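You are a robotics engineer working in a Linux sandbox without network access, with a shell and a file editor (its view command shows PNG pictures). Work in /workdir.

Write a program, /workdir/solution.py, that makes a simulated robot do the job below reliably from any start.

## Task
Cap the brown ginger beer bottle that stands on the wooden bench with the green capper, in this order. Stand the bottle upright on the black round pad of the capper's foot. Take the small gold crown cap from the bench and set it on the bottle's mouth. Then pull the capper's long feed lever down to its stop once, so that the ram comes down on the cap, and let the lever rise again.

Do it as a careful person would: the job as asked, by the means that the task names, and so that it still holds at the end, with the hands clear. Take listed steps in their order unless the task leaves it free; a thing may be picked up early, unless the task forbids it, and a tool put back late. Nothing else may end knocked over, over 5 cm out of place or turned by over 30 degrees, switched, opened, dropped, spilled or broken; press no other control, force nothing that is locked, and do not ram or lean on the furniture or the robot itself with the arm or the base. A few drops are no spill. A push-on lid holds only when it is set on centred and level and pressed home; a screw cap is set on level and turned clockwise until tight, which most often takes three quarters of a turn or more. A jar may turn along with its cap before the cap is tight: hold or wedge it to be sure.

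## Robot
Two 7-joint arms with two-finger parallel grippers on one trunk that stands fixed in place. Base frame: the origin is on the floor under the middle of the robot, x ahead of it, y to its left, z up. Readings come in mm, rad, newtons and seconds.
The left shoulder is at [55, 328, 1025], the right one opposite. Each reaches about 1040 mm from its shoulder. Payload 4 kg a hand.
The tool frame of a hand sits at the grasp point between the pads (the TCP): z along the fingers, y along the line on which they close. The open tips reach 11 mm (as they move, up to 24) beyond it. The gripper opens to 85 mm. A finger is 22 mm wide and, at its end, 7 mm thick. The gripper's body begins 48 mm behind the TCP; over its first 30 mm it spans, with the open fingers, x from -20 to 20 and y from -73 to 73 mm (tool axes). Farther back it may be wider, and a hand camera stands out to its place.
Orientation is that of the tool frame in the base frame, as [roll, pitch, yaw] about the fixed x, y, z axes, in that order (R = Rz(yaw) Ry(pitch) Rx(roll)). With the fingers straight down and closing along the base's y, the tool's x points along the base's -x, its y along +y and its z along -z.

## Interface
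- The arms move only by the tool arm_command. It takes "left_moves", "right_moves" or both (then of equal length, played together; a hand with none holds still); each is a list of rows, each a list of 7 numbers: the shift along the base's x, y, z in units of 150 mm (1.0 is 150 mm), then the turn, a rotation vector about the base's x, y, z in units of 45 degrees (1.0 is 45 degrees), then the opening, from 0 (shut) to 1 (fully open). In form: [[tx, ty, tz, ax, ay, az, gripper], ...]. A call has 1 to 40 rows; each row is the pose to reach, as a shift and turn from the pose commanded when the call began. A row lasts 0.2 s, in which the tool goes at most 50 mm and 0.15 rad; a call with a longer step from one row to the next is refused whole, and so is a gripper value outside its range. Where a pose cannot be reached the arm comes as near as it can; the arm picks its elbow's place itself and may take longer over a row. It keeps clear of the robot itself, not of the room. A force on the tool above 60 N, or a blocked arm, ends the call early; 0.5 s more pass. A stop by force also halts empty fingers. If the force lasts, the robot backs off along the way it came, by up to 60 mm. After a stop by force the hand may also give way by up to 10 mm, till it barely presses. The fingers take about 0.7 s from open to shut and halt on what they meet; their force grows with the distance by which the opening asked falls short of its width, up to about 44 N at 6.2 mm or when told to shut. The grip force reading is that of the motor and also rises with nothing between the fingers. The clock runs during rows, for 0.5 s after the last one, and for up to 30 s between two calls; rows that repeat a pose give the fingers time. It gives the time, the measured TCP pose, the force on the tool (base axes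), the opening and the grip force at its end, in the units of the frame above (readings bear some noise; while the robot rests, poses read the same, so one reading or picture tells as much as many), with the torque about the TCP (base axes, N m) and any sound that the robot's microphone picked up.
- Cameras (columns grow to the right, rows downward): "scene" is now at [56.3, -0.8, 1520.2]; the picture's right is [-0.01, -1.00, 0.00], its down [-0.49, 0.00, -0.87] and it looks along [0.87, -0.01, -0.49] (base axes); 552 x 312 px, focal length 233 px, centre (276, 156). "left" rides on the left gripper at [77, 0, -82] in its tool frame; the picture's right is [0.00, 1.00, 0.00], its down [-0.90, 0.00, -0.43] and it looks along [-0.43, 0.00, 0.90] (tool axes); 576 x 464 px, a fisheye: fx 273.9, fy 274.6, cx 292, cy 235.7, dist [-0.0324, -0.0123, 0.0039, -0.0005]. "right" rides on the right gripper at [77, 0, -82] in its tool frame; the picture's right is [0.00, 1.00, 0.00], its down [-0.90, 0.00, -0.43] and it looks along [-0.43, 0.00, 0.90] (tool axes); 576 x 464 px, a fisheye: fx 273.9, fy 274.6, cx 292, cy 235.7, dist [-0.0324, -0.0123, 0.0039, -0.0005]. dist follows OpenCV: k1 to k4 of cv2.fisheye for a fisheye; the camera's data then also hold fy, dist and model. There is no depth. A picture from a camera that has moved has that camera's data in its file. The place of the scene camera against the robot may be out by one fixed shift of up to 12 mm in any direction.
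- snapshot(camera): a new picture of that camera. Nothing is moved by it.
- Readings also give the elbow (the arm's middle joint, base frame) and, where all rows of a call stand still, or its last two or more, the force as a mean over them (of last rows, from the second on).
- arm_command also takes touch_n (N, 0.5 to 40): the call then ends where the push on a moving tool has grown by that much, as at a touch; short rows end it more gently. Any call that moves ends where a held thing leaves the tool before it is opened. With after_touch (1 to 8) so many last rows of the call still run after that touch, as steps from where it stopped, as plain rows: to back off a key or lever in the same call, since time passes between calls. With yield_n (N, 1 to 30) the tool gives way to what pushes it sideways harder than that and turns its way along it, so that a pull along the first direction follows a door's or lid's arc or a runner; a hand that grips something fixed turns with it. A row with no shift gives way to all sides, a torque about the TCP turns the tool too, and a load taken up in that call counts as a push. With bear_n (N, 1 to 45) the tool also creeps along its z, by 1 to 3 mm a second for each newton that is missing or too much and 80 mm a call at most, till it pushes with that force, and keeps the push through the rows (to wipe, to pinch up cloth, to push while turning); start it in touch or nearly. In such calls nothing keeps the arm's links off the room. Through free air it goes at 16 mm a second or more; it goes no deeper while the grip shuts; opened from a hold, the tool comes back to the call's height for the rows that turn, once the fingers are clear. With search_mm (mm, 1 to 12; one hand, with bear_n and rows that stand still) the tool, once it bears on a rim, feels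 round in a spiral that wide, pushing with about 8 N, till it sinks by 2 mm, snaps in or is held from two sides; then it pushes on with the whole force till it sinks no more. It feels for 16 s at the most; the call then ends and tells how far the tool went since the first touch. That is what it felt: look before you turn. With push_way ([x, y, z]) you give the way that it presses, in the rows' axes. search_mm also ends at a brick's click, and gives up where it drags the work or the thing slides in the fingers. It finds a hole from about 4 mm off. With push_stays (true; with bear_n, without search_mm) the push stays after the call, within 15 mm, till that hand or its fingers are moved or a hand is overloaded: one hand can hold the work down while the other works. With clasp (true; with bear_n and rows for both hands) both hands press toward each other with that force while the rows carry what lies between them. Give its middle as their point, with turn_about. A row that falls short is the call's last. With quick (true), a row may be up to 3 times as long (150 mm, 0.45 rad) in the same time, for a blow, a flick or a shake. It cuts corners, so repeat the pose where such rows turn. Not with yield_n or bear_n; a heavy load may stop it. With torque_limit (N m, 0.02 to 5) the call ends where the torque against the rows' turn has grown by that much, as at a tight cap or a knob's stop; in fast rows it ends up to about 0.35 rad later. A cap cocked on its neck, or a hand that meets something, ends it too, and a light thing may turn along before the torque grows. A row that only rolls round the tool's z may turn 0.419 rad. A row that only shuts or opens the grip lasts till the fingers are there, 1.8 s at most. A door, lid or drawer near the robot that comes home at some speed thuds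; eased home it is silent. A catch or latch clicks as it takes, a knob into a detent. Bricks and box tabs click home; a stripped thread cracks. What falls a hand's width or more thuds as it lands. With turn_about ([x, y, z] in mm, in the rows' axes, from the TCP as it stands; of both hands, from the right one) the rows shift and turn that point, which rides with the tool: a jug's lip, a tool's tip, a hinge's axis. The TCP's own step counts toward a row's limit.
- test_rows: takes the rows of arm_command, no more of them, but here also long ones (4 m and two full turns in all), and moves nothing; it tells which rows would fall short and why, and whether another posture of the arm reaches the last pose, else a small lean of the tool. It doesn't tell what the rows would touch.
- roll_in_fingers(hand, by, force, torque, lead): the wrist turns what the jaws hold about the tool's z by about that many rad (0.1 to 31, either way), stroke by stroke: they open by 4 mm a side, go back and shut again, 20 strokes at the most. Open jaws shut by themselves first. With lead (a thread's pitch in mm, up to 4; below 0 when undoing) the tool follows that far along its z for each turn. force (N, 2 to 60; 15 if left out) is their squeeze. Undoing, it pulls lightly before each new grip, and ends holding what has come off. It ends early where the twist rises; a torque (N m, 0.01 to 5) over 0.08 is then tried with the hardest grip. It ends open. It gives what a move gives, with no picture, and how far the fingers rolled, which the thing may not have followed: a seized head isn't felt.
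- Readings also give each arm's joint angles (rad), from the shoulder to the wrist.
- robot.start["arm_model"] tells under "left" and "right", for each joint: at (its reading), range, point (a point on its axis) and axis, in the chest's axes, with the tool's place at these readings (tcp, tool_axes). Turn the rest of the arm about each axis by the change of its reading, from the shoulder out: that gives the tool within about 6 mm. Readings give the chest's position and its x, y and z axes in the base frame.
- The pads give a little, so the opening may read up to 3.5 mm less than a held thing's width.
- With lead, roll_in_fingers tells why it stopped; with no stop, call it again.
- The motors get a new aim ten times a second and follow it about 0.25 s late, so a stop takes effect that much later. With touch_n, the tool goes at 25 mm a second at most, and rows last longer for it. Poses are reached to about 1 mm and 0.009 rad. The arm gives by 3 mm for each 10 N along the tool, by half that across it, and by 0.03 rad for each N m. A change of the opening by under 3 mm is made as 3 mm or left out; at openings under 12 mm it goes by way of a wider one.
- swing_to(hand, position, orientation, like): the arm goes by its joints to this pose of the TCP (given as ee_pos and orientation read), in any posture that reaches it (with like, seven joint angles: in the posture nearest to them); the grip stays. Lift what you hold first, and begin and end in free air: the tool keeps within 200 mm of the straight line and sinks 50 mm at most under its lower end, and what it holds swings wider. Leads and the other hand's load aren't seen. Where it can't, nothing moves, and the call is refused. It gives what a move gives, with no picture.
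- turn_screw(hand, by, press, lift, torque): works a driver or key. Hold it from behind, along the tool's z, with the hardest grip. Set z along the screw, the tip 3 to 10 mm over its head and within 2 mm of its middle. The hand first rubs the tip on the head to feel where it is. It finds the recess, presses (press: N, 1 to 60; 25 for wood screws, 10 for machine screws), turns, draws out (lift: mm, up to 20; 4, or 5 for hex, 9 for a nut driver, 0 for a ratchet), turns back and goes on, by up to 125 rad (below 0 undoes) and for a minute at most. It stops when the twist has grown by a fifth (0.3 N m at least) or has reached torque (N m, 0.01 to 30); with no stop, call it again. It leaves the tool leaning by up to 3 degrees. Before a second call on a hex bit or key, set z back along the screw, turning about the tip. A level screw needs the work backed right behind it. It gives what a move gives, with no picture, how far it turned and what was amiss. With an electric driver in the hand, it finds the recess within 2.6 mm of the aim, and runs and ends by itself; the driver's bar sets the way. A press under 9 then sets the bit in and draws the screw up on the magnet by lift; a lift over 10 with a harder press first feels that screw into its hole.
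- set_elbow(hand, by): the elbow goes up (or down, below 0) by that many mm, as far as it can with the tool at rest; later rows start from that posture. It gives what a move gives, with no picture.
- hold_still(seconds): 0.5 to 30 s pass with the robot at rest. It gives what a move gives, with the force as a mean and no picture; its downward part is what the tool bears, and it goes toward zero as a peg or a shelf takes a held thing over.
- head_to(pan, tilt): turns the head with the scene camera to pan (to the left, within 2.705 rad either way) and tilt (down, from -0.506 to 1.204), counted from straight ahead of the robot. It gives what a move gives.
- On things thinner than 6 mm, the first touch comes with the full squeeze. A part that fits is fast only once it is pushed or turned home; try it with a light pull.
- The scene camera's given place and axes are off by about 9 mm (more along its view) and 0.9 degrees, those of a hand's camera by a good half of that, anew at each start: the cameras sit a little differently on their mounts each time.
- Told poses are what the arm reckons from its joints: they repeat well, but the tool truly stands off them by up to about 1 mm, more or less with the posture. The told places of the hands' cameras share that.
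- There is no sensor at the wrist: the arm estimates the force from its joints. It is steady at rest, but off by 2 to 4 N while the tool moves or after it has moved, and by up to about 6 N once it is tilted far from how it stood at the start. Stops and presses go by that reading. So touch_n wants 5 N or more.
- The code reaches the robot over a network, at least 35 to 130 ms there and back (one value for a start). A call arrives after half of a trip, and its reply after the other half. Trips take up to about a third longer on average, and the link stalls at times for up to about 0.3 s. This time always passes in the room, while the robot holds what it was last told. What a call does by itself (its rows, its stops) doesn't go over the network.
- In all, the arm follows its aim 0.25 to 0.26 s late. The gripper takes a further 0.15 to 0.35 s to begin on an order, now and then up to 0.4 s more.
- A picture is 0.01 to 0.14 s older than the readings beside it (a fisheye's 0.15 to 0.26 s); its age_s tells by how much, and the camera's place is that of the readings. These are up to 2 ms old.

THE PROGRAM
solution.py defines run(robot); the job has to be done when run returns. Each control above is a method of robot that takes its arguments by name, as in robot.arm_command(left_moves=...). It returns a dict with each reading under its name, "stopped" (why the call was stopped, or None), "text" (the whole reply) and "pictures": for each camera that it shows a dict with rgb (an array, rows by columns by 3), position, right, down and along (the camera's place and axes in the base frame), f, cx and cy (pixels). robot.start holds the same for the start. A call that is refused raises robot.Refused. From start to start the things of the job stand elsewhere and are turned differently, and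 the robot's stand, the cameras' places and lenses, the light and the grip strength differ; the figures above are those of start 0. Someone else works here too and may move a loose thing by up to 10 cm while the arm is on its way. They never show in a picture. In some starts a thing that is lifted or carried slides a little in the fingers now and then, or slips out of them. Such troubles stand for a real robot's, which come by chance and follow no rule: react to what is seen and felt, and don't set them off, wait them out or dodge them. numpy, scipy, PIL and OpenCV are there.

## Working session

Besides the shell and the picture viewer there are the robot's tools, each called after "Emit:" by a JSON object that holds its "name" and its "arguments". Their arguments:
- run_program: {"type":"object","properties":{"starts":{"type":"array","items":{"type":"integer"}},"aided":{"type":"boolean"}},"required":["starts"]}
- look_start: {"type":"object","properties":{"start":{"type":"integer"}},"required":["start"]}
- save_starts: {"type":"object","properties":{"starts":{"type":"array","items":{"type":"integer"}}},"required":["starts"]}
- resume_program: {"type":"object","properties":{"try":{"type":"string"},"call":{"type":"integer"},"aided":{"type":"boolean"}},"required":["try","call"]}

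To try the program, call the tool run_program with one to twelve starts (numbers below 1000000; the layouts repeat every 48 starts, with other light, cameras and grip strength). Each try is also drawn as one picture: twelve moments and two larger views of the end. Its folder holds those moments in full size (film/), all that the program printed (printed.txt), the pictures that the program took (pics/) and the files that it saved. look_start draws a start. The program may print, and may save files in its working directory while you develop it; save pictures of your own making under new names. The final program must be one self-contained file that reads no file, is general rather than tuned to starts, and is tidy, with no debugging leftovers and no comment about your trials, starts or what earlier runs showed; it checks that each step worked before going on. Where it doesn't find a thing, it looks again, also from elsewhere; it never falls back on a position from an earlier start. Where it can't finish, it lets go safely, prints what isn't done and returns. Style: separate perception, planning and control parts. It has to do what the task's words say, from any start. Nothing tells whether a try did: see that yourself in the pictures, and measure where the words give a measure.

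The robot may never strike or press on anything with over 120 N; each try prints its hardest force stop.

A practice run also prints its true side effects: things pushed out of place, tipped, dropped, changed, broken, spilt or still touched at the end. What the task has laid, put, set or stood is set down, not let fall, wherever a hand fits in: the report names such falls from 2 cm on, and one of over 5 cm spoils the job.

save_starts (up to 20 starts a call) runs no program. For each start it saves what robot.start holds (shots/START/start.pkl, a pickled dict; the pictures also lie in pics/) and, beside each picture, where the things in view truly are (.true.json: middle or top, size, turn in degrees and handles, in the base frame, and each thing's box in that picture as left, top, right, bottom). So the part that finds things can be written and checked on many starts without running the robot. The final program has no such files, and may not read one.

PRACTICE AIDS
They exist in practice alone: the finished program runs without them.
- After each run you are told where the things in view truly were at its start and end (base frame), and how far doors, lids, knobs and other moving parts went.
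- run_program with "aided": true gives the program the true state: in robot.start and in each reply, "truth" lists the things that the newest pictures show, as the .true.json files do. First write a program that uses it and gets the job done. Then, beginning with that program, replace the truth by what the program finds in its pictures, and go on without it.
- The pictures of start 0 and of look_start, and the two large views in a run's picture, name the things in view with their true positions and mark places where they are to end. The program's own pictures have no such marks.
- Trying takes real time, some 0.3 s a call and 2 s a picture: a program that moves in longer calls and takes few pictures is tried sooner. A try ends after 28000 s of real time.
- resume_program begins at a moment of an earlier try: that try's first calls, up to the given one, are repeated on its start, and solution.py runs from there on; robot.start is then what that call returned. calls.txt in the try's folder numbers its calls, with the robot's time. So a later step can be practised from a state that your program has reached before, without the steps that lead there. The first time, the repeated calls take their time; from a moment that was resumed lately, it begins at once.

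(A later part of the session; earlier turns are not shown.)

```bash
cd /workdir; ls; ls dev src; wc -l src/*.py; cat dev/mk.sh; cat src/a_head.py src/b_model.py
```

```text
dev
k0.py
mont.py
pics
runs
shots
solution.py
src
src_v1
start0
tab.py
tab2.py
dev:
chain.py
data.py
diag.py
e1.py
e2.py
e3.py
e4.py
e5.py
e6.py
ed.py
fake.py
feas.py
kin.py
lg.py
mk.sh
prep.py
sheet.py
sheet2.py
spy.py
t_cal.py
t_cap.py
t_capped.py
t_close.py
t_furn.py
t_geo.py
t_geo2.py
t_hand.py
t_prof.py
t_riv.py
t_search.py
t_seat.py
t_site.py
t_slip.py
t_slip2.py
t_spot.py
viz.py
x_drop.py
x_seat.py
xlib.py
xlib2.py

src:
a_head.py
b_model.py
c_perception.py
d_plan.py
e_control.py
f_job.py
  119 src/a_head.py
  187 src/b_model.py
  417 src/c_perception.py
  589 src/d_plan.py
  159 src/e_control.py
  363 src/f_job.py
 1834 total
#!/bin/bash
# mk.sh [extra dev files...]
cd /workdir; cat src/*.py > solution.py; for f in "$@"; do cat dev/$f.py >> solution.py; done; python -c "import ast;ast.parse(open('solution.py').read())"
"""Cap a bottle with the bench capper: bottle on the pad, cap on the bottle, pull the lever.

Parts: geometry, models (robot and workshop), perception, planning, control, the job.
Lengths are in mm. The "site" frame hangs on the capper: its origin is on the floor under
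the pad, x points to the capper's column, y to the left and z up.
"""
import itertools
from contextlib import suppress
from dataclasses import dataclass
from functools import cached_property

import cv2
import numpy as np
from scipy import ndimage
from scipy.spatial.transform import Rotation

HANDS = ("left", "right")
UP = np.array([0.0, 0.0, 1.0])

BENCH_Z = 905.0
FOOT_Z = 921.0
PAD_Z = 923.0
BOTTLE_HEIGHT = 212.0
BOTTLE_RADIUS = 30.0
CAP_RADIUS = 16.0
CAP_HEIGHT = 6.8
CAP_DEPTH = 6.0
LEVER_PIVOT = np.array([18.0, -33.0, 1277.0])
LEVER_REST = np.radians(8.0)
LEVER_STOP = np.radians(54.5)
LEVER_STROKE = np.radians(62.0)
LEVER_GRIP = 165.0
FULL_OPENING = 85.0


class Setback(Exception):
    """A step did not work; it may be tried again."""


def other_hand(hand):
    return HANDS[1 - HANDS.index(hand)]


# ======================================================================== geometry

def turn(rotvec):
    return Rotation.from_rotvec(rotvec).as_matrix()


def rotvec(matrix):
    return Rotation.from_matrix(matrix).as_rotvec()


def unit(v):
    v = np.asarray(v, float)
    return v / np.linalg.norm(v, axis=-1, keepdims=True)


def heading(azimuth):
    return np.array([np.cos(azimuth), np.sin(azimuth), 0.0])


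def attitude(azimuth, pitch):
    """Tool axes with the fingers dipping by pitch, closing level, the camera on top."""
    along = np.cos(pitch) * heading(azimuth) - np.sin(pitch) * UP
    top = np.sin(pitch) * heading(azimuth) + np.cos(pitch) * UP
    return np.column_stack([top, np.cross(along, top), along])


@dataclass
class Pose:
    p: np.ndarray
    R: np.ndarray

    def shifted(self, by):
        return Pose(self.p + by, self.R)

    def apply(self, local):
        return self.p + np.asarray(local, float) @ self.R.T

    def local(self, points):
        return (np.asarray(points, float) - self.p) @ self.R

    def carry(self, pose):
        """A pose given in this frame, in the frame that holds this one."""
        return Pose(self.apply(pose.p), self.R @ pose.R)

    def inverse(self):
        return Pose(-self.p @ self.R, self.R.T)

    def toward(self, other, part):
        return Pose(self.p + part * (other.p - self.p),
                    turn(part * rotvec(other.R @ self.R.T)) @ self.R)

    def gap(self, other):
        return np.linalg.norm(other.p - self.p), np.linalg.norm(rotvec(other.R @ self.R.T))


def facing(tool):
    """Level axes whose x points the way that a hand with level jaws is heading."""
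    x, y, _ = np.cross(UP, tool.R[:, 1])
    return turn([0, 0, np.arctan2(y, x)])


def placed(local, point, R):
    """The tool pose with axes R that puts a point of the tool frame on the given point."""
    return Pose(np.asarray(point, float) - R @ np.asarray(local, float), R)


def interpolate(poses, step, turn_step):
    """The poses after the first, with more in between so that no step is longer than given."""
    out = []
    for a, b in zip(poses, poses[1:]):
        length, angle = a.gap(b)
        n = max(1, int(np.ceil(max(length / step, angle / turn_step))))
        out += [a.toward(b, k / n) for k in range(1, n + 1)]
    return out


# ======================================================================== models

def block(x, y, z, rim=0.0):
    """An obstacle: middle, half sizes, and the width of a rounded rim about its upright sides."""
    return [np.mean(x), np.mean(y), np.mean(z), np.ptp(x) / 2, np.ptp(y) / 2, np.ptp(z) / 2, rim]


def post(x, y, radius, z):
    return block((x, x), (y, y), z, radius)


# The fixed furniture of the workshop, in the site frame.
WORKSHOP = {
    "bench": [block((-282, 345), (-505, 1800), (0, BENCH_Z))],
    "walls": [block((338, 600), (-900, 2000), (0, 2600)), block((-2000, 600), (-800, -498), (0, 2600)),
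              block((115, 345), (-310, 1400), (1474, 1900)), block((200, 345), (-270, -230), (1360, 1480))],
    "rack": [block((-464, -416), (-500, -178), (0, 1820)), block((-1600, -420), (-500, -182), (0, 1162)),
             block((-1600, -420), (-500, -206), (1160, 1262)), block((-1600, -420), (-500, -182), (1456, 1820))],
    "fruit press": [block((-52, -28), (293, 527), (905, 1293)), post(-40, 410, 90, (980, 1262)),
                    block((-160, -40), (398, 422), (960, 1020)), post(-40, 410, 12, (1290, 1445)),
                    block((-130, 10), (365, 455), (1285, 1360))],
    "can crusher": [block((-48, 48), (-392, -288), (905, 1285)), post(-40, -340, 45, (905, 1285)),
                    block((-84, 48), (-390, -290), (1040, 1285)), block((-66, -5), (-390, -325), (1280, 1450))],
    "plates": [block((-146, 20), (-368, -315), (905, 921), 30), block((-112, 32), (285, 325), (905, 915)),
               block((-112, 32), (495, 535), (905, 915))],
    "stock": [post(179, 200, 73, (905, 955)), block((180, 280), (-350, -175), (905, 1035)),
              post(106, 800, 112, (905, 1095)), block((-10, 340), (930, 1800), (905, 1120))],
    "foot": [block((x, x + 30), (0.1 * x - 14.5, 14.5 - 0.1 * x), (905, FOOT_Z), 30.6) for x in range(-104, 75, 30)],
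    "column": [block((46, 104), (-12, 12), (905, 1320))],
    "head": [block((-22, 94), (-22, 22), (1243, 1308)), post(0, 0, 9, (1185, 1367)),
             block((6, 30), (-42, -20), (1265, 1290))],
    "bell": [post(0, 0, 18, (1162, 1190))],
    "lever": [block((-2, 22), (-39, -27), (1277, 1395)), block((-22, 14), (-45, -21), (1390, 1478))],
}

# Spheres (x, y, z, radius) that cover the hand behind its fingers, in the tool frame.
PALM = np.array(
    [(0, 0, -76, 29), (0, 0, -118, 41), (0, 0, -152, 41), (0, 0, -190, 41), (0, 0, -228, 41),
     (0, 0, -268, 50), (76, 0, -101, 22), (50, 0, -118, 12), (65, 0, -150, 22)]
    + [(x, side * y, z, r) for side in (-1, 1) for x, y, z, r in
       [(0, 24, -70, 23), (0, 54, -68, 20), (-43, 6, -95, 15), (-43, 6, -114, 15), (65, 27, -150, 22)]], float)
UPPER_ARM = np.array([(0.0, 75), (0.18, 62), (0.35, 52), (0.5, 52), (0.67, 56), (0.84, 66), (1.0, 72)])
FOREARM = np.array([(0.2, 60), (0.4, 48), (0.6, 43), (0.8, 50), (1.0, 59)])
ARM_SPHERES = len(UPPER_ARM) + len(FOREARM)
FINGERTIP_SPHERES = 6


def finger_reach(opening):
    """How far the fingertips stand beyond the TCP; they swing forward as they close."""
    return np.sqrt(57.15 ** 2 - (opening / 2 - 5.1) ** 2) - 32.2


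def hand_spheres(opening):
    tip, y = finger_reach(opening), opening / 2
    knuckles = [(0, y + 12, tip - 43, 16), (0, 0.5 * y + 32, tip - 64, 19), (0, 0.6 * y + 6, tip - 58, 20)]
    tips = [(-5, y + 4, tip - 6, 7.5), (5, y + 4, tip - 6, 7.5), (0, y + 5, tip - 22, 11)]
    both = [(x, side * y, z, r) for part in (knuckles, tips) for x, y, z, r in part for side in (-1, 1)]
    return np.vstack([PALM, both])


class Arm:
    """Kinematics of one arm, for many postures at once."""

    def __init__(self, model, chest):
        self.at = np.array(model["at"])
        self.points = chest.apply(model["point"])
        self.axes = unit(model["axis"]) @ chest.R.T
        self.tcp = chest.apply(model["tcp"])
        self.tool = chest.R @ Rotation.from_matrix(np.array(model["tool_axes"]).T).as_matrix()
        self.low, self.high = np.array(model["range"]).T
        self.cross = np.array([np.cross(np.eye(3), a) for a in self.axes])

    def forward(self, q):
        """TCP, tool axes, joint points and joint axes for postures q (n by 7)."""
        q = np.atleast_2d(q) - self.at
        R, t = np.broadcast_to(np.eye(3), (len(q), 3, 3)), np.zeros((len(q), 3))
        points, axes = [], []
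        for i, K in enumerate(self.cross):
            points.append(R @ self.points[i] + t)
            axes.append(R @ self.axes[i])
            angle = q[:, i, None, None]
            R = R @ (np.eye(3) + np.sin(angle) * K + (1 - np.cos(angle)) * (K @ K))
            t = points[-1] - R @ self.points[i]
        return R @ self.tcp + t, R @ self.tool, np.stack(points, 1), np.stack(axes, 1)

    def pose(self, q):
        p, R, _, _ = self.forward(q)
        return Pose(p[0], R[0])

    def solve(self, q, p, R, rounds):
        """Least joint motion from q to the poses, as the arm's own controller takes it."""
        q = np.array(q, float)
        for k in range(rounds + 1):
            tcp, tool, points, axes = self.forward(q)
            error = np.hstack([(p - tcp) / 300, rotvec(R @ tool.transpose(0, 2, 1))])
            if k == rounds:
                return q, np.abs(error).max(1) < 0.003
            Jt = np.concatenate([np.cross(axes, tcp[:, None] - points) / 300, axes], 2)
            step = (Jt @ np.linalg.solve(Jt.transpose(0, 2, 1) @ Jt + 2e-4 * np.eye(6), error[..., None]))[..., 0]
            q += step * np.minimum(1, 0.5 / (np.abs(step).max(1, keepdims=True) + 1e-9))

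    def track(self, q, poses):
        """The postures that the arm takes on from q as its tool goes through the poses."""
        postures = [np.array(q, float)]
        for pose in poses:
            postures.append(self.solve(postures[-1][None], pose.p[None], pose.R[None], 3)[0][0])
        return np.array(postures)

    def ease(self, q):
        """How far (rad) the joints are from their limits and the elbow from being stretched."""
        return np.minimum(np.minimum(q - self.low, self.high - q).min(-1), q[..., 3] - 0.3)

    def spheres(self, q, opening):
        """Middles (n, m, 3) and radii (m) of the spheres that cover the arm and its hand."""
        tcp, tool, points, _ = self.forward(q)
        shoulder, elbow, wrist = points[:, 1, None], points[:, 3, None], points[:, 5, None]
        hand = hand_spheres(opening)
        middles = np.concatenate([shoulder + UPPER_ARM[:, :1] * (elbow - shoulder),
                                  elbow + FOREARM[:, :1] * (wrist - elbow),
                                  tcp[:, None] + hand[:, :3] @ tool.transpose(0, 2, 1)], 1)
        return middles, np.concatenate([UPPER_ARM[:, 1], FOREARM[:, 1], hand[:, 3]])


def distance_to(points, obstacles):
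    """Signed distance from points (..., 3) to the nearest of the obstacles."""
    x, y, z = (np.ascontiguousarray(points[..., k], np.float32) for k in range(3))
    nearest = np.full(x.shape, 1e4, np.float32)
    for cx, cy, cz, hx, hy, hz, radius in np.array(obstacles, np.float32).reshape(-1, 7):
        dx, dy, dz = np.abs(x - cx) - hx, np.abs(y - cy) - hy, np.abs(z - cz) - hz
        level = np.sqrt(np.maximum(dx, 0) ** 2 + np.maximum(dy, 0) ** 2) + np.minimum(np.maximum(dx, dy), 0) - radius
        d = np.sqrt(np.maximum(level, 0) ** 2 + np.maximum(dz, 0) ** 2) + np.minimum(np.maximum(level, dz), 0)
        np.minimum(nearest, d, out=nearest)
    return nearest


def bottle_blocks(foot):
    x, y, z = foot
    return [post(x, y, BOTTLE_RADIUS, (z, z + 135)), post(x, y, 24, (z + 135, z + 160)),
            post(x, y, 16, (z + 160, z + BOTTLE_HEIGHT + 2))]


def apart(a, a_radii, b, b_radii):
    """For each set of spheres in a, the least gap to the spheres b."""
    square = (a * a).sum(2)[:, :, None] + (b * b).sum(2)[:, None] - 2 * a @ b.transpose(0, 2, 1)
    return (np.sqrt(np.maximum(square, 0)) - a_radii[:, None] - b_radii).min((1, 2))


class Space:
    """The room that one arm has among obstacles (site frame), the other arm and its own body.

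    The hand has to work close to the `near` and `met` obstacles, and counts as clear of them
    with less room to spare; its fingertips may touch the `met` ones. `doubt` is how far the
    site may be off.
    """

    NEAR_ALLOWANCE = 20.0
    ROBOT_MARGIN = 15.0

    def __init__(self, arm, site, far, near, met, other_arm, opening, doubt):
        self.arm, self.site, self.far, self.near, self.met = arm, site, far, near, met
        self.other_arm, self.opening, self.doubt = other_arm, opening, doubt
        x, y, z = arm.points[0]
        self.stand = [post(x, y, 52, (700, z + 150))]
        self.trunk = [block((-90, 190), (-475, 475), (0, 745)), post(x, -y, 52, (700, z + 150)),
                      post(-40, 0, 28, (700, 1500)), post(5, 0, 80, (1460, 1580))]

    def clearance(self, q):
        q = np.atleast_2d(q)
        return np.concatenate([self._clearance(q[k:k + 1500]) for k in range(0, len(q), 1500)] or [[]])

    def _clearance(self, q):
        middles, radii = self.arm.spheres(q, self.opening)
        local = self.site.local(middles)
        room = (distance_to(local, self.far) - radii).min(1)
        if self.near or self.met:
            gap = (distance_to(local, self.near + self.met) - radii)[:, :-FINGERTIP_SPHERES]
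            gap[:, ARM_SPHERES:] += self.NEAR_ALLOWANCE
            tips = distance_to(local[:, -FINGERTIP_SPHERES:], self.near) - radii[-FINGERTIP_SPHERES:]
            room = np.min([room, gap.min(1), 2 * tips.min(1) + 8], 0)
        outer = slice(ARM_SPHERES - 2, None)
        own = [(distance_to(middles[:, 2:], self.trunk) - radii[2:]).min(1),
               (distance_to(middles[:, outer], self.stand) - radii[outer]).min(1),
               apart(middles[:, outer], radii[outer], middles[:, :3], radii[:3]),
               apart(middles, radii, *self.other_arm)]
        return np.minimum(room - self.doubt, np.min(own, 0) - self.ROBOT_MARGIN)
```

```bash
cd /workdir; cat src/c_perception.py
```

```text
# ======================================================================== perception

HAND_CAMERA = Pose(np.array([77.0, 0.0, -82.0]), turn([0, -0.4436, 0]) @ turn([0, 0, np.pi / 2]))
MOUNT_SPREAD = [3, 3, 6, 0.006, 0.006, 0.006, 0.003]


def soft(x, width):
    return 0.5 + 0.5 * np.tanh(x / width)


class View:
    """A picture and its camera. mount holds the camera's shift, turn and zoom against what is told."""

    def __init__(self, picture, mount=None):
        self.rgb = np.asarray(picture["rgb"], np.float32)
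        self.told = Pose(np.array(picture["position"], float),
                         unit([picture["right"], picture["down"], picture["along"]]).T)
        self.focal = np.array([picture["f"], picture.get("fy", picture["f"])], float)
        self.centre = np.array([picture["cx"], picture["cy"]], float) - 0.5
        self.lens = picture.get("dist")
        self.mount = np.zeros(7) if mount is None else mount

    @cached_property
    def tool(self):
        """The pose of the hand that bears this camera."""
        return placed(HAND_CAMERA.p, self.told.p, self.told.R @ HAND_CAMERA.R.T)

    def camera(self, mount=None):
        mount = self.mount if mount is None else mount
        return self.told.carry(Pose(mount[:3], turn(mount[3:6])))

    def project(self, points, mount=None):
        """Pixels (column, row) of points in the base frame; far outside for what lies behind."""
        local = self.camera(mount).local(points)
        across, depth = local[..., :2], local[..., 2:]
        if self.lens is None:
            flat = across / np.maximum(depth, 1e-3)
        else:
            off_axis = np.linalg.norm(across, axis=-1, keepdims=True) + 1e-9
            angle = np.minimum(np.arctan2(off_axis, depth), 1.5)
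            flat = across / off_axis * angle * (1 + angle ** 2 * np.polyval(self.lens[::-1], angle ** 2))
        return self.centre + (1 + (self.mount if mount is None else mount)[6]) * self.focal * flat

    def shows(self, pixels, border=2):
        inside = ((pixels > border) & (pixels < np.array(self.rgb.shape[1::-1]) - 1 - border)).all(-1)
        if self.lens is not None:
            inside &= np.linalg.norm(pixels - self.centre, axis=-1) < 282 - border
        return inside

    def read(self, image, pixels):
        return ndimage.map_coordinates(image, [pixels[..., 1], pixels[..., 0]], order=1, mode="nearest")

    def look_up(self, image, points):
        """The image's values where the points fall, and zero where they are out of the picture."""
        pixels = self.project(points)
        return self.read(image, pixels) * self.shows(pixels)

    @cached_property
    def logs(self):
        return np.log(cv2.GaussianBlur(self.rgb, (0, 0), 0.7) + 12).transpose(2, 0, 1)

    @cached_property
    def green(self):
        r, g, b = self.logs
        return soft(g - r - 0.02, 0.07) * soft(g - b - 0.25, 0.1) * soft(1.25 - g + b, 0.15) * soft(4.95 - g, 0.2)

    @cached_property
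    def blue(self):
        r, g, b = self.logs
        return soft(b - r - 0.4, 0.2) * soft(g - r - 0.15, 0.15)

    @cached_property
    def gold(self):
        r, g, b = self.logs
        return soft(g - b - 1.0, 0.25) * soft(0.42 - r + g, 0.08) * soft(r - g - 0.02, 0.08) * soft(g - 3.8, 0.25)

    @cached_property
    def brown(self):
        r, g, b = self.logs
        return soft(r - g - 0.27, 0.1) * soft(4.15 - g, 0.25)


def landmarks():
    """Groups of points (site frame) by which the capper is told: colour, weight, height, places."""
    def grid(xs, ys):
        return np.array(list(itertools.product(xs, ys)), float)
    sides = np.vstack([grid([-110, -60, 0, 60], [-85, 85]), grid([-170, 140], [-30, 30])])
    return [("green", 2.0, FOOT_Z, np.vstack([grid([-115, -85, -55], [-30, 0, 30]), grid([55, 85], [-22, 22])])),
            ("green", -0.5, FOOT_Z, grid([-14, 14], [-14, 14])),
            ("green", -1.0, FOOT_Z, sides),
            ("green", 1.0, 1275.0, grid([-5, 20, 50, 75], [0])),
            ("green", -0.5, 1275.0, grid([-90, 160], [0])),
            ("blue", 0.3, 912.0, grid([-95, -40, 15], [305, 515])),
            ("blue", 0.3, 1000.0, grid([-40], [305, 515])),
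            ("blue", 0.3, 1140.0, grid([-40], [305, 515])),
            ("blue", 0.6, 1277.0, grid([-40], [310, 350, 470, 510]))]


def site_at(x, y, yaw):
    return Pose(np.array([x, y, 0.0]), turn([0, 0, yaw]))


def find_capper(views):
    """The likeliest site frame."""
    cell, rim = 12.0, 50
    xs, ys = np.arange(-400, 1300, cell), np.arange(-1200, 1200, cell)
    plane = np.stack(np.meshgrid(xs, ys, [0.0], indexing="ij"), -1)[:, :, 0]
    yaws = np.radians(np.arange(-180, 180, 3))
    scores = np.zeros((len(yaws), len(xs), len(ys)), np.float32)
    for colour, weight, z, places in landmarks():
        layer = sum(view.look_up(getattr(view, colour), plane + z * UP) for view in views)
        layer = np.pad(weight / len(places) * ndimage.gaussian_filter(layer, 0.7), rim)
        for score, yaw in zip(scores, yaws):
            for i, j in np.round(places @ turn([0, 0, yaw])[:2, :2].T / cell).astype(int) + rim:
                score += layer[i:i + len(xs), j:j + len(ys)]
    k, i, j = np.unravel_index(np.argmax(scores), scores.shape)
    shifts = np.arange(-21, 22, 3.0)
    tries = np.array(list(itertools.product(xs[i] + shifts, ys[j] + shifts, yaws[k] + shifts / 200)))
    axes, fine = turn(tries[:, 2:] * UP), np.zeros(len(tries))
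    for colour, weight, z, places in landmarks():
        points = places @ axes[:, :, :2].transpose(0, 2, 1) + (tries * [1, 1, 0] + z * UP)[:, None]
        fine += weight * sum(view.look_up(getattr(view, colour), points).mean(1) for view in views)
    return site_at(*np.average(tries, 0, np.exp(25 * (fine / fine.max() - 1))))


class Solid:
    """A profile (radius, height; from the bottom up) swept round an axis, or round a convex core.

    blend weighs red, green and blue so that the solid comes out brighter than what lies around it.
    """

    def __init__(self, profile, blend, core=((0.0, 0.0),), spacing=4.0, shown=None):
        self.profile, self.blend, self.shown = np.array(profile, float), np.array(blend, np.float32), shown
        self.spacing, core, radius = spacing, np.array(core, float), self.profile[:, 0].max()
        angles = np.linspace(0, 2 * np.pi, max(24, int(2 * np.pi * radius / spacing)), endpoint=False)
        outward = np.column_stack([np.cos(angles), np.sin(angles)])
        rings = [np.hstack([core[np.argmax(outward @ core.T, axis=1)], outward])]
        for a, b in zip(core, np.roll(core, -1, 0)) if len(core) > 1 else ():
            along = np.linspace(a, b, int(np.linalg.norm(b - a) / spacing))[1:-1]
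            rings.append(np.hstack([along, np.tile(unit(b - a)[::-1] * [1, -1], (len(along), 1))]))
        self.ring, self.round = np.vstack(rings), len(core) == 1
        rise = np.diff(self.profile, axis=0)
        self.slopes = np.concatenate([[-np.pi / 2], np.arctan2(-rise[:, 0], rise[:, 1]), [np.pi / 2]])

    def outline(self, eye):
        """Points on the outline as seen from eye, and the surface's normals there (own frame)."""
        parts = []
        for (r, z), low, high in zip(self.profile, self.slopes, self.slopes[1:]):
            outward = self.ring[:, 2:]
            flat = self.ring[:, :2] + r * outward
            slope = np.arctan(-((eye[:2] - flat) * outward).sum(1) / (eye[2] - z + 1e-6))
            keep = (slope >= low) & (slope <= high)
            parts.append(np.column_stack([flat, np.full(len(flat), z), np.cos(slope)[:, None] * outward,
                                          np.sin(slope)])[keep])
        for a, b, slope in zip(self.profile, self.profile[1:], self.slopes[1:]) if self.round else ():
            count = int(np.linalg.norm(b - a) / self.spacing + 0.5)
            r, z = (a + (np.arange(count)[:, None] + 0.5) / max(count, 1) * (b - a)).T
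            cosine = (r - np.tan(slope) * (eye[2] - z)) / np.linalg.norm(eye[:2])
            for side in (-1, 1):
                angle = np.arctan2(eye[1], eye[0]) + side * np.arccos(np.clip(cosine, -1, 1))
                outward = np.column_stack([np.cos(angle), np.sin(angle)])
                parts.append(np.column_stack([r[:, None] * outward, z, np.cos(slope) * outward,
                                              np.full(count, np.sin(slope))])[np.abs(cosine) < 1])
        found = np.vstack(parts)
        found = found[self.shown(found)] if self.shown else found
        return found[:, :3], found[:, 3:]


class Lines:
    """Straight pieces of outline (start, end, a way outward), each with its mirror image in y."""

    def __init__(self, lines, blend):
        self.blend = np.array(blend, np.float32)
        rows = [(point * flip, np.subtract(b, a) * flip, np.multiply(out, flip))
                for a, b, out in lines for flip in ([1, 1, 1], [1, -1, 1])
                for point in np.linspace(a, b, int(np.linalg.norm(np.subtract(b, a)) / 1.5) + 2)]
        self.points, self.tangents, self.outward = np.array(rows, float).transpose(1, 0, 2)

    def outline(self, eye):
        normals = unit(np.cross(self.tangents, eye - self.points))
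        return self.points, normals * np.sign((normals * self.outward).sum(1, keepdims=True))


FOOT = Solid([(30.6, 908.6), (30.6, FOOT_Z - 2), (28.6, FOOT_Z)], (-1, 1, 0),
             core=[(-103.7, -25.7), (75, -7.8), (75, 7.8), (-103.7, 25.7)], spacing=5.0,
             shown=lambda p: p[:, 0] < 68)
PAD = Solid([(35.4, FOOT_Z), (35.4, PAD_Z)], (0, -0.6, 0))
OPEN_FINGERS = Lines([((10.45, 43.5, 9.4), (10.45, 47.3, 9.4), (0, 0, 1)), ((8, 42.05, 9.4), (-8, 42.05, 9.4), (0, -1, 0)),
                      ((-10.45, 42.05, 5.4), (-10.45, 42.05, -23.6), (0, -1, 0)),
                      ((10.45, 48.8, 7.4), (10.45, 48.8, 2.4), (0, 1, 0))], (-0.2, -0.2, -0.1))
BOTTLE = Solid([(29.8, 0), (29.8, 116), (29.1, 122), (13.6, 168), (12.5, 176), (12.1, 186), (12.0, BOTTLE_HEIGHT)],
               (0.6, -1, -0.3), spacing=2.5, shown=lambda p: p[:, 2] > 90)
CAP = Solid([(15.95, 0), (15.95, 1.2), (14.1, 5.5), (12.6, CAP_HEIGHT)], (0, 0.6, -1), spacing=1.5)


@dataclass
class Edges:
    """Points of a solid's outline, and where a picture shows the edges that go with them."""
    points: np.ndarray
    pixels: np.ndarray
    normals: np.ndarray
    weights: np.ndarray


def find_edges(view, solid, pose, reach, mount=None, inside=None):
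    """Look across the solid's outline, by up to reach pixels, for the steepest edges."""
    points, normals = solid.outline(pose.local(view.camera(mount).p))
    pixels = view.project(pose.apply(points), mount)
    normals = unit(view.project(pose.apply(points + 0.3 * normals), mount) - pixels + 1e-9)
    keep = view.shows(pixels, reach + 2)
    points, pixels, normals = points[keep], pixels[keep], normals[keep]
    steps = np.arange(-reach - 4, reach + 4.1, 0.5)
    lines = pixels[:, None] + steps[:, None] * normals[:, None]
    sideways = normals[:, None, ::-1] * [1, -1]
    image = view.rgb @ solid.blend
    profile = np.mean([view.read(image, lines + k * sideways) for k in (-1, 0, 1)], 0)
    fall = -2 * ndimage.gaussian_filter1d(profile, 1.5, order=1, mode="nearest")
    merit = fall if inside is None else fall * view.read(inside, lines - 2.5 * normals[:, None])
    peak = (fall >= np.roll(fall, 1, 1)) & (fall >= np.roll(fall, -1, 1)) & (np.abs(steps) <= reach)
    merit = merit * peak * (1 - 0.4 * (steps / reach) ** 2)
    rows, k = np.arange(len(points)), np.clip(np.argmax(merit, axis=1), 1, len(steps) - 2)
    before, at, after = fall[rows, k - 1], fall[rows, k], fall[rows, k + 1]
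    offset = steps[k] + 0.25 * np.clip((before - after) / np.minimum(before - 2 * at + after, -1e-6), -1, 1)
    return Edges(points, pixels + offset[:, None] * normals, normals, np.clip(merit[rows, k] / 2.5 - 0.4, 0, 1))


@dataclass
class Sighting:
    """A solid in a view. place and mount give its pose and the camera's mount for the unknowns."""
    view: View
    solid: Solid
    place: object
    inside: np.ndarray = None
    mount: object = lambda unknowns: None
    swell: int = -1


def fit(sightings, spread, reaches):
    """The unknowns at which the outlines lie best on the pictures' edges.

    spread tells how far each unknown may stand from zero; a sighting's swell names the
    unknown by which its edges seem to lie outward (pixels). Also returns, for each sighting,
    the share of its outline that then lies on an edge.
    """
    def misfits(x):
        return [((s.view.project(s.place(x).apply(e.points), s.mount(x)) - e.pixels) * e.normals).sum(1) + x[s.swell]
                for s, e in zip(sightings, edges)]
    spread, x = np.array(spread, float), np.zeros(len(spread))
    for reach in reaches:
        edges = [find_edges(s.view, s.solid, s.place(x), reach, s.mount(x), s.inside) for s in sightings]
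        strength = np.concatenate([e.weights for e in edges])
        for scale in np.geomspace(reach, max(0.6, reach / 5), 4):
            off = np.concatenate(misfits(x))
            slopes = np.array([(np.concatenate(misfits(x + 0.01 * step)) - off) / 0.01 for step in np.diag(spread)])
            weighed = slopes * strength / (1 + (off / scale) ** 2) ** 2 / max(1.0, scale) ** 2
            x -= spread * np.linalg.solve(weighed @ slopes.T + np.eye(len(x)), weighed @ off + x / spread)
    return x, [((np.abs(off) < 1.5) * e.weights).sum() / max(len(off), 12) for off, e in zip(misfits(x), edges)]


def refine_site(views, site):
    """The site frame fitted to the outline of the capper's foot, and the best view's share on edges.

    The views are turned so that they agree on it.
    """
    def place(x):
        return site.carry(site_at(*x[:3]))

    def mount(k):
        return lambda x: np.concatenate([[0, 0, 0], x[3 + 2 * k:5 + 2 * k], [0, 0]])
    sightings = [Sighting(view, solid, place, inside, mount(k)) for k, view in enumerate(views)
                 for solid, inside in ((FOOT, view.green), (PAD, None))]
    x, shares = fit(sightings, [12, 12, 0.08] + 2 * len(views) * [0.012] + [0.3], (6, 4, 2))
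    for k, view in enumerate(views):
        view.mount = mount(k)(x) * (shares[2 * k] > 0.5)
    return place(x), max(shares[::2])


def calibrate(views, site, pad_is_free):
    """The site frame and a hand camera's mount, from views of the capper's foot and the open fingers.

    Returns None if the pictures don't bear the result out.
    """
    def place(x):
        return site.carry(site_at(*x[7:10]))

    def mount(x):
        return x[:7]
    sightings = [Sighting(view, FOOT, place, view.green, mount, 10) for view in views]
    sightings += [Sighting(view, OPEN_FINGERS, lambda x, view=view: view.tool, None, mount, 11) for view in views]
    sightings += [Sighting(view, PAD, place, None, mount, 12) for view in views if pad_is_free]
    x, shares = fit(sightings, MOUNT_SPREAD + [15, 15, 0.05, 0.3, 0.3, 0.3], (22, 14, 7, 3, 2.5))
    foot, fingers = np.reshape(shares, (-1, len(views))).mean(1)[:2]
    return (place(x), mount(x)) if foot > 0.5 and fingers > 0.4 else None


def on_foot(points):
    """Whether points (site frame) are over the capper's foot."""
    return distance_to(points * [1, 1, 0] + (FOOT_Z - 5) * UP, WORKSHOP["foot"]) < 0


def bench_places(site, step):
    """Points on the bench's top and on the capper's foot, round about the capper."""
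    grid = np.array(list(itertools.product(np.arange(-282, 220, step), np.arange(-500, 620, step), [BENCH_Z])))
    furniture = [b for name in ("fruit press", "can crusher", "stock", "column") for b in WORKSHOP[name]]
    grid = grid[distance_to(grid + 30 * UP, furniture) > 6]
    grid[on_foot(grid), 2] = FOOT_Z
    grid[np.hypot(grid[:, 0], grid[:, 1]) < 30, 2] = PAD_Z
    return site.apply(grid)


def bottle_likeness(view, feet):
    """How much the picture looks like an upright bottle on each of the points."""
    side = unit(np.cross(feet - view.camera().p, UP))

    def brown(levels):
        return np.mean([view.look_up(view.brown, feet + z * UP + across * side) for across, z in levels], 0)
    body = brown([(0, 95), (-18, 112), (18, 112), (0, 125), (-10, 140), (10, 140), (0, 160)])
    neck = brown([(0, 175), (0, 190), (0, 204)])
    flank = np.array([(41, 105), (37, 135), (29, 155), (22, 175), (22, 190), (22, 205)])
    around = brown(flank) + brown(flank * [-1, 1]) + brown([(0, 232), (0, 246)])
    whole = view.shows(view.project(feet + 232 * UP)) & view.shows(view.project(feet + 60 * UP))
    return whole * (np.sqrt(body * neck) - around / 2.5)


def cap_likeness(view, places):
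    """How much the picture looks like a cap that lies on each of the points."""
    ray = unit(places - view.camera().p)
    side = unit(np.cross(ray, UP))
    ahead, middle = np.cross(UP, side), places + 4 * UP
    height = (CAP_RADIUS * np.abs(ray[:, 2:]) + 11) * np.cross(side, ray)
    inner = [view.look_up(view.gold, middle + a * side + b * ahead)
             for a, b in ((0, 0), (9, 0), (-9, 0), (0, 8), (0, -8))]
    outer = [view.look_up(view.gold, middle + 25 * np.cos(a) * side + np.sin(a) * height)
             for a in np.arange(8) * np.pi / 4]
    return np.mean(inner, 0) - np.mean(outer, 0) - 0.5 * np.max(outer, 0)


@dataclass(eq=False)
class Kind:
    """A loose thing of the job: its shape, its colour, how it is told, and how finely it is sought.

    Close by, at least the share `sure` of its outline shows as an edge.
    """
    name: str
    solid: Solid
    colour: str
    likeness: object
    step: float
    sure: float


THE_BOTTLE = Kind("bottle", BOTTLE, "brown", bottle_likeness, 6.0, 0.25)
THE_CAP = Kind("cap", CAP, "gold", cap_likeness, 4.0, 0.45)


def measure(kind, views, guess, spread, reaches=(8, 4, 2.5), pivot=0.0):
    """A thing's pose near the guess, and for each view the share of its outline that lies on edges.

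    spread tells how far it may be shifted along its own three axes and tilted about the first
    two; it tilts about the point of its axis at the height pivot.
    """
    def place(x):
        return guess.carry(placed(pivot * UP, x[:3] + pivot * UP, turn([x[3], x[4], 0])))
    sightings = [Sighting(view, kind.solid, place, getattr(view, kind.colour)) for view in views]
    x, shares = fit(sightings, np.maximum([*spread, 0.2], 1e-4), reaches)
    return place(x), shares


def in_fingers(kind, view, before, planned):
    """A held thing's pose in the tool frame, and the share of its outline that bears this out.

    A slight tilt is less sure than the way the thing was taken.
    """
    spread, pivot = ([2.5, 1, 1.2, 0.005, 0.03], 0.0) if kind is THE_CAP else ([3, 1, 8, 0.005, 0.03], 85.0)
    pose, (share,) = measure(kind, [view], view.tool.carry(before), spread, (14, 7, 3), pivot)
    pose = view.tool.inverse().carry(pose)
    if planned.gap(pose)[1] < 0.07:
        pose = placed(pivot * UP, pose.apply(pivot * UP), planned.R)
    return pose, share


def spot(kind, views, places):
    """The one of the places at which the views show the thing standing, made exact; or None."""
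    scores = np.array([kind.likeness(view, places) for view in views])
    votes = np.maximum(scores, 0).sum(0) + scores.max(0)
    for _ in range(4):
        best = np.argmax(votes)
        seen = [view for view, score in zip(views, scores[:, best]) if score > 0.3]
        if seen:
            near = np.linalg.norm(places - places[best], axis=1) < 25
            guess = np.average(places[near], 0, np.exp(12 * (votes[near] - votes[best])))
            guess[2] = places[best, 2]
            pose, shares = measure(kind, seen, Pose(guess, np.eye(3)), [12, 12, 0, 0, 0], (12, 6, 2.5))
            if max(shares) > 0.45:
                return pose.p
        votes[np.linalg.norm(places - places[best], axis=1) < 40] = -1
    return None


def shows_capped(view, foot):
    """Whether a view shows the bottle standing about at this point, with gold on its mouth."""
    pose, (share,) = measure(THE_BOTTLE, [view], Pose(foot, np.eye(3)), [8, 8, 4, 0, 0], (14, 7, 3))
    top = [pose.apply([x, y, BOTTLE_HEIGHT + z]) for x, y, z in itertools.product((-6, 0, 6), (-6, 0, 6), (-5, 0))]
    return share > 0.2 and view.look_up(view.gold, np.array(top)).mean() > 0.4


@dataclass
class World:
    """What has been seen: the site frame, and where the loose things stand (base frame; None if lost)."""
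    site: Pose
    places: dict

    def local(self, kind):
        place = self.places.get(kind)
        return None if place is None else self.site.local(place)
```

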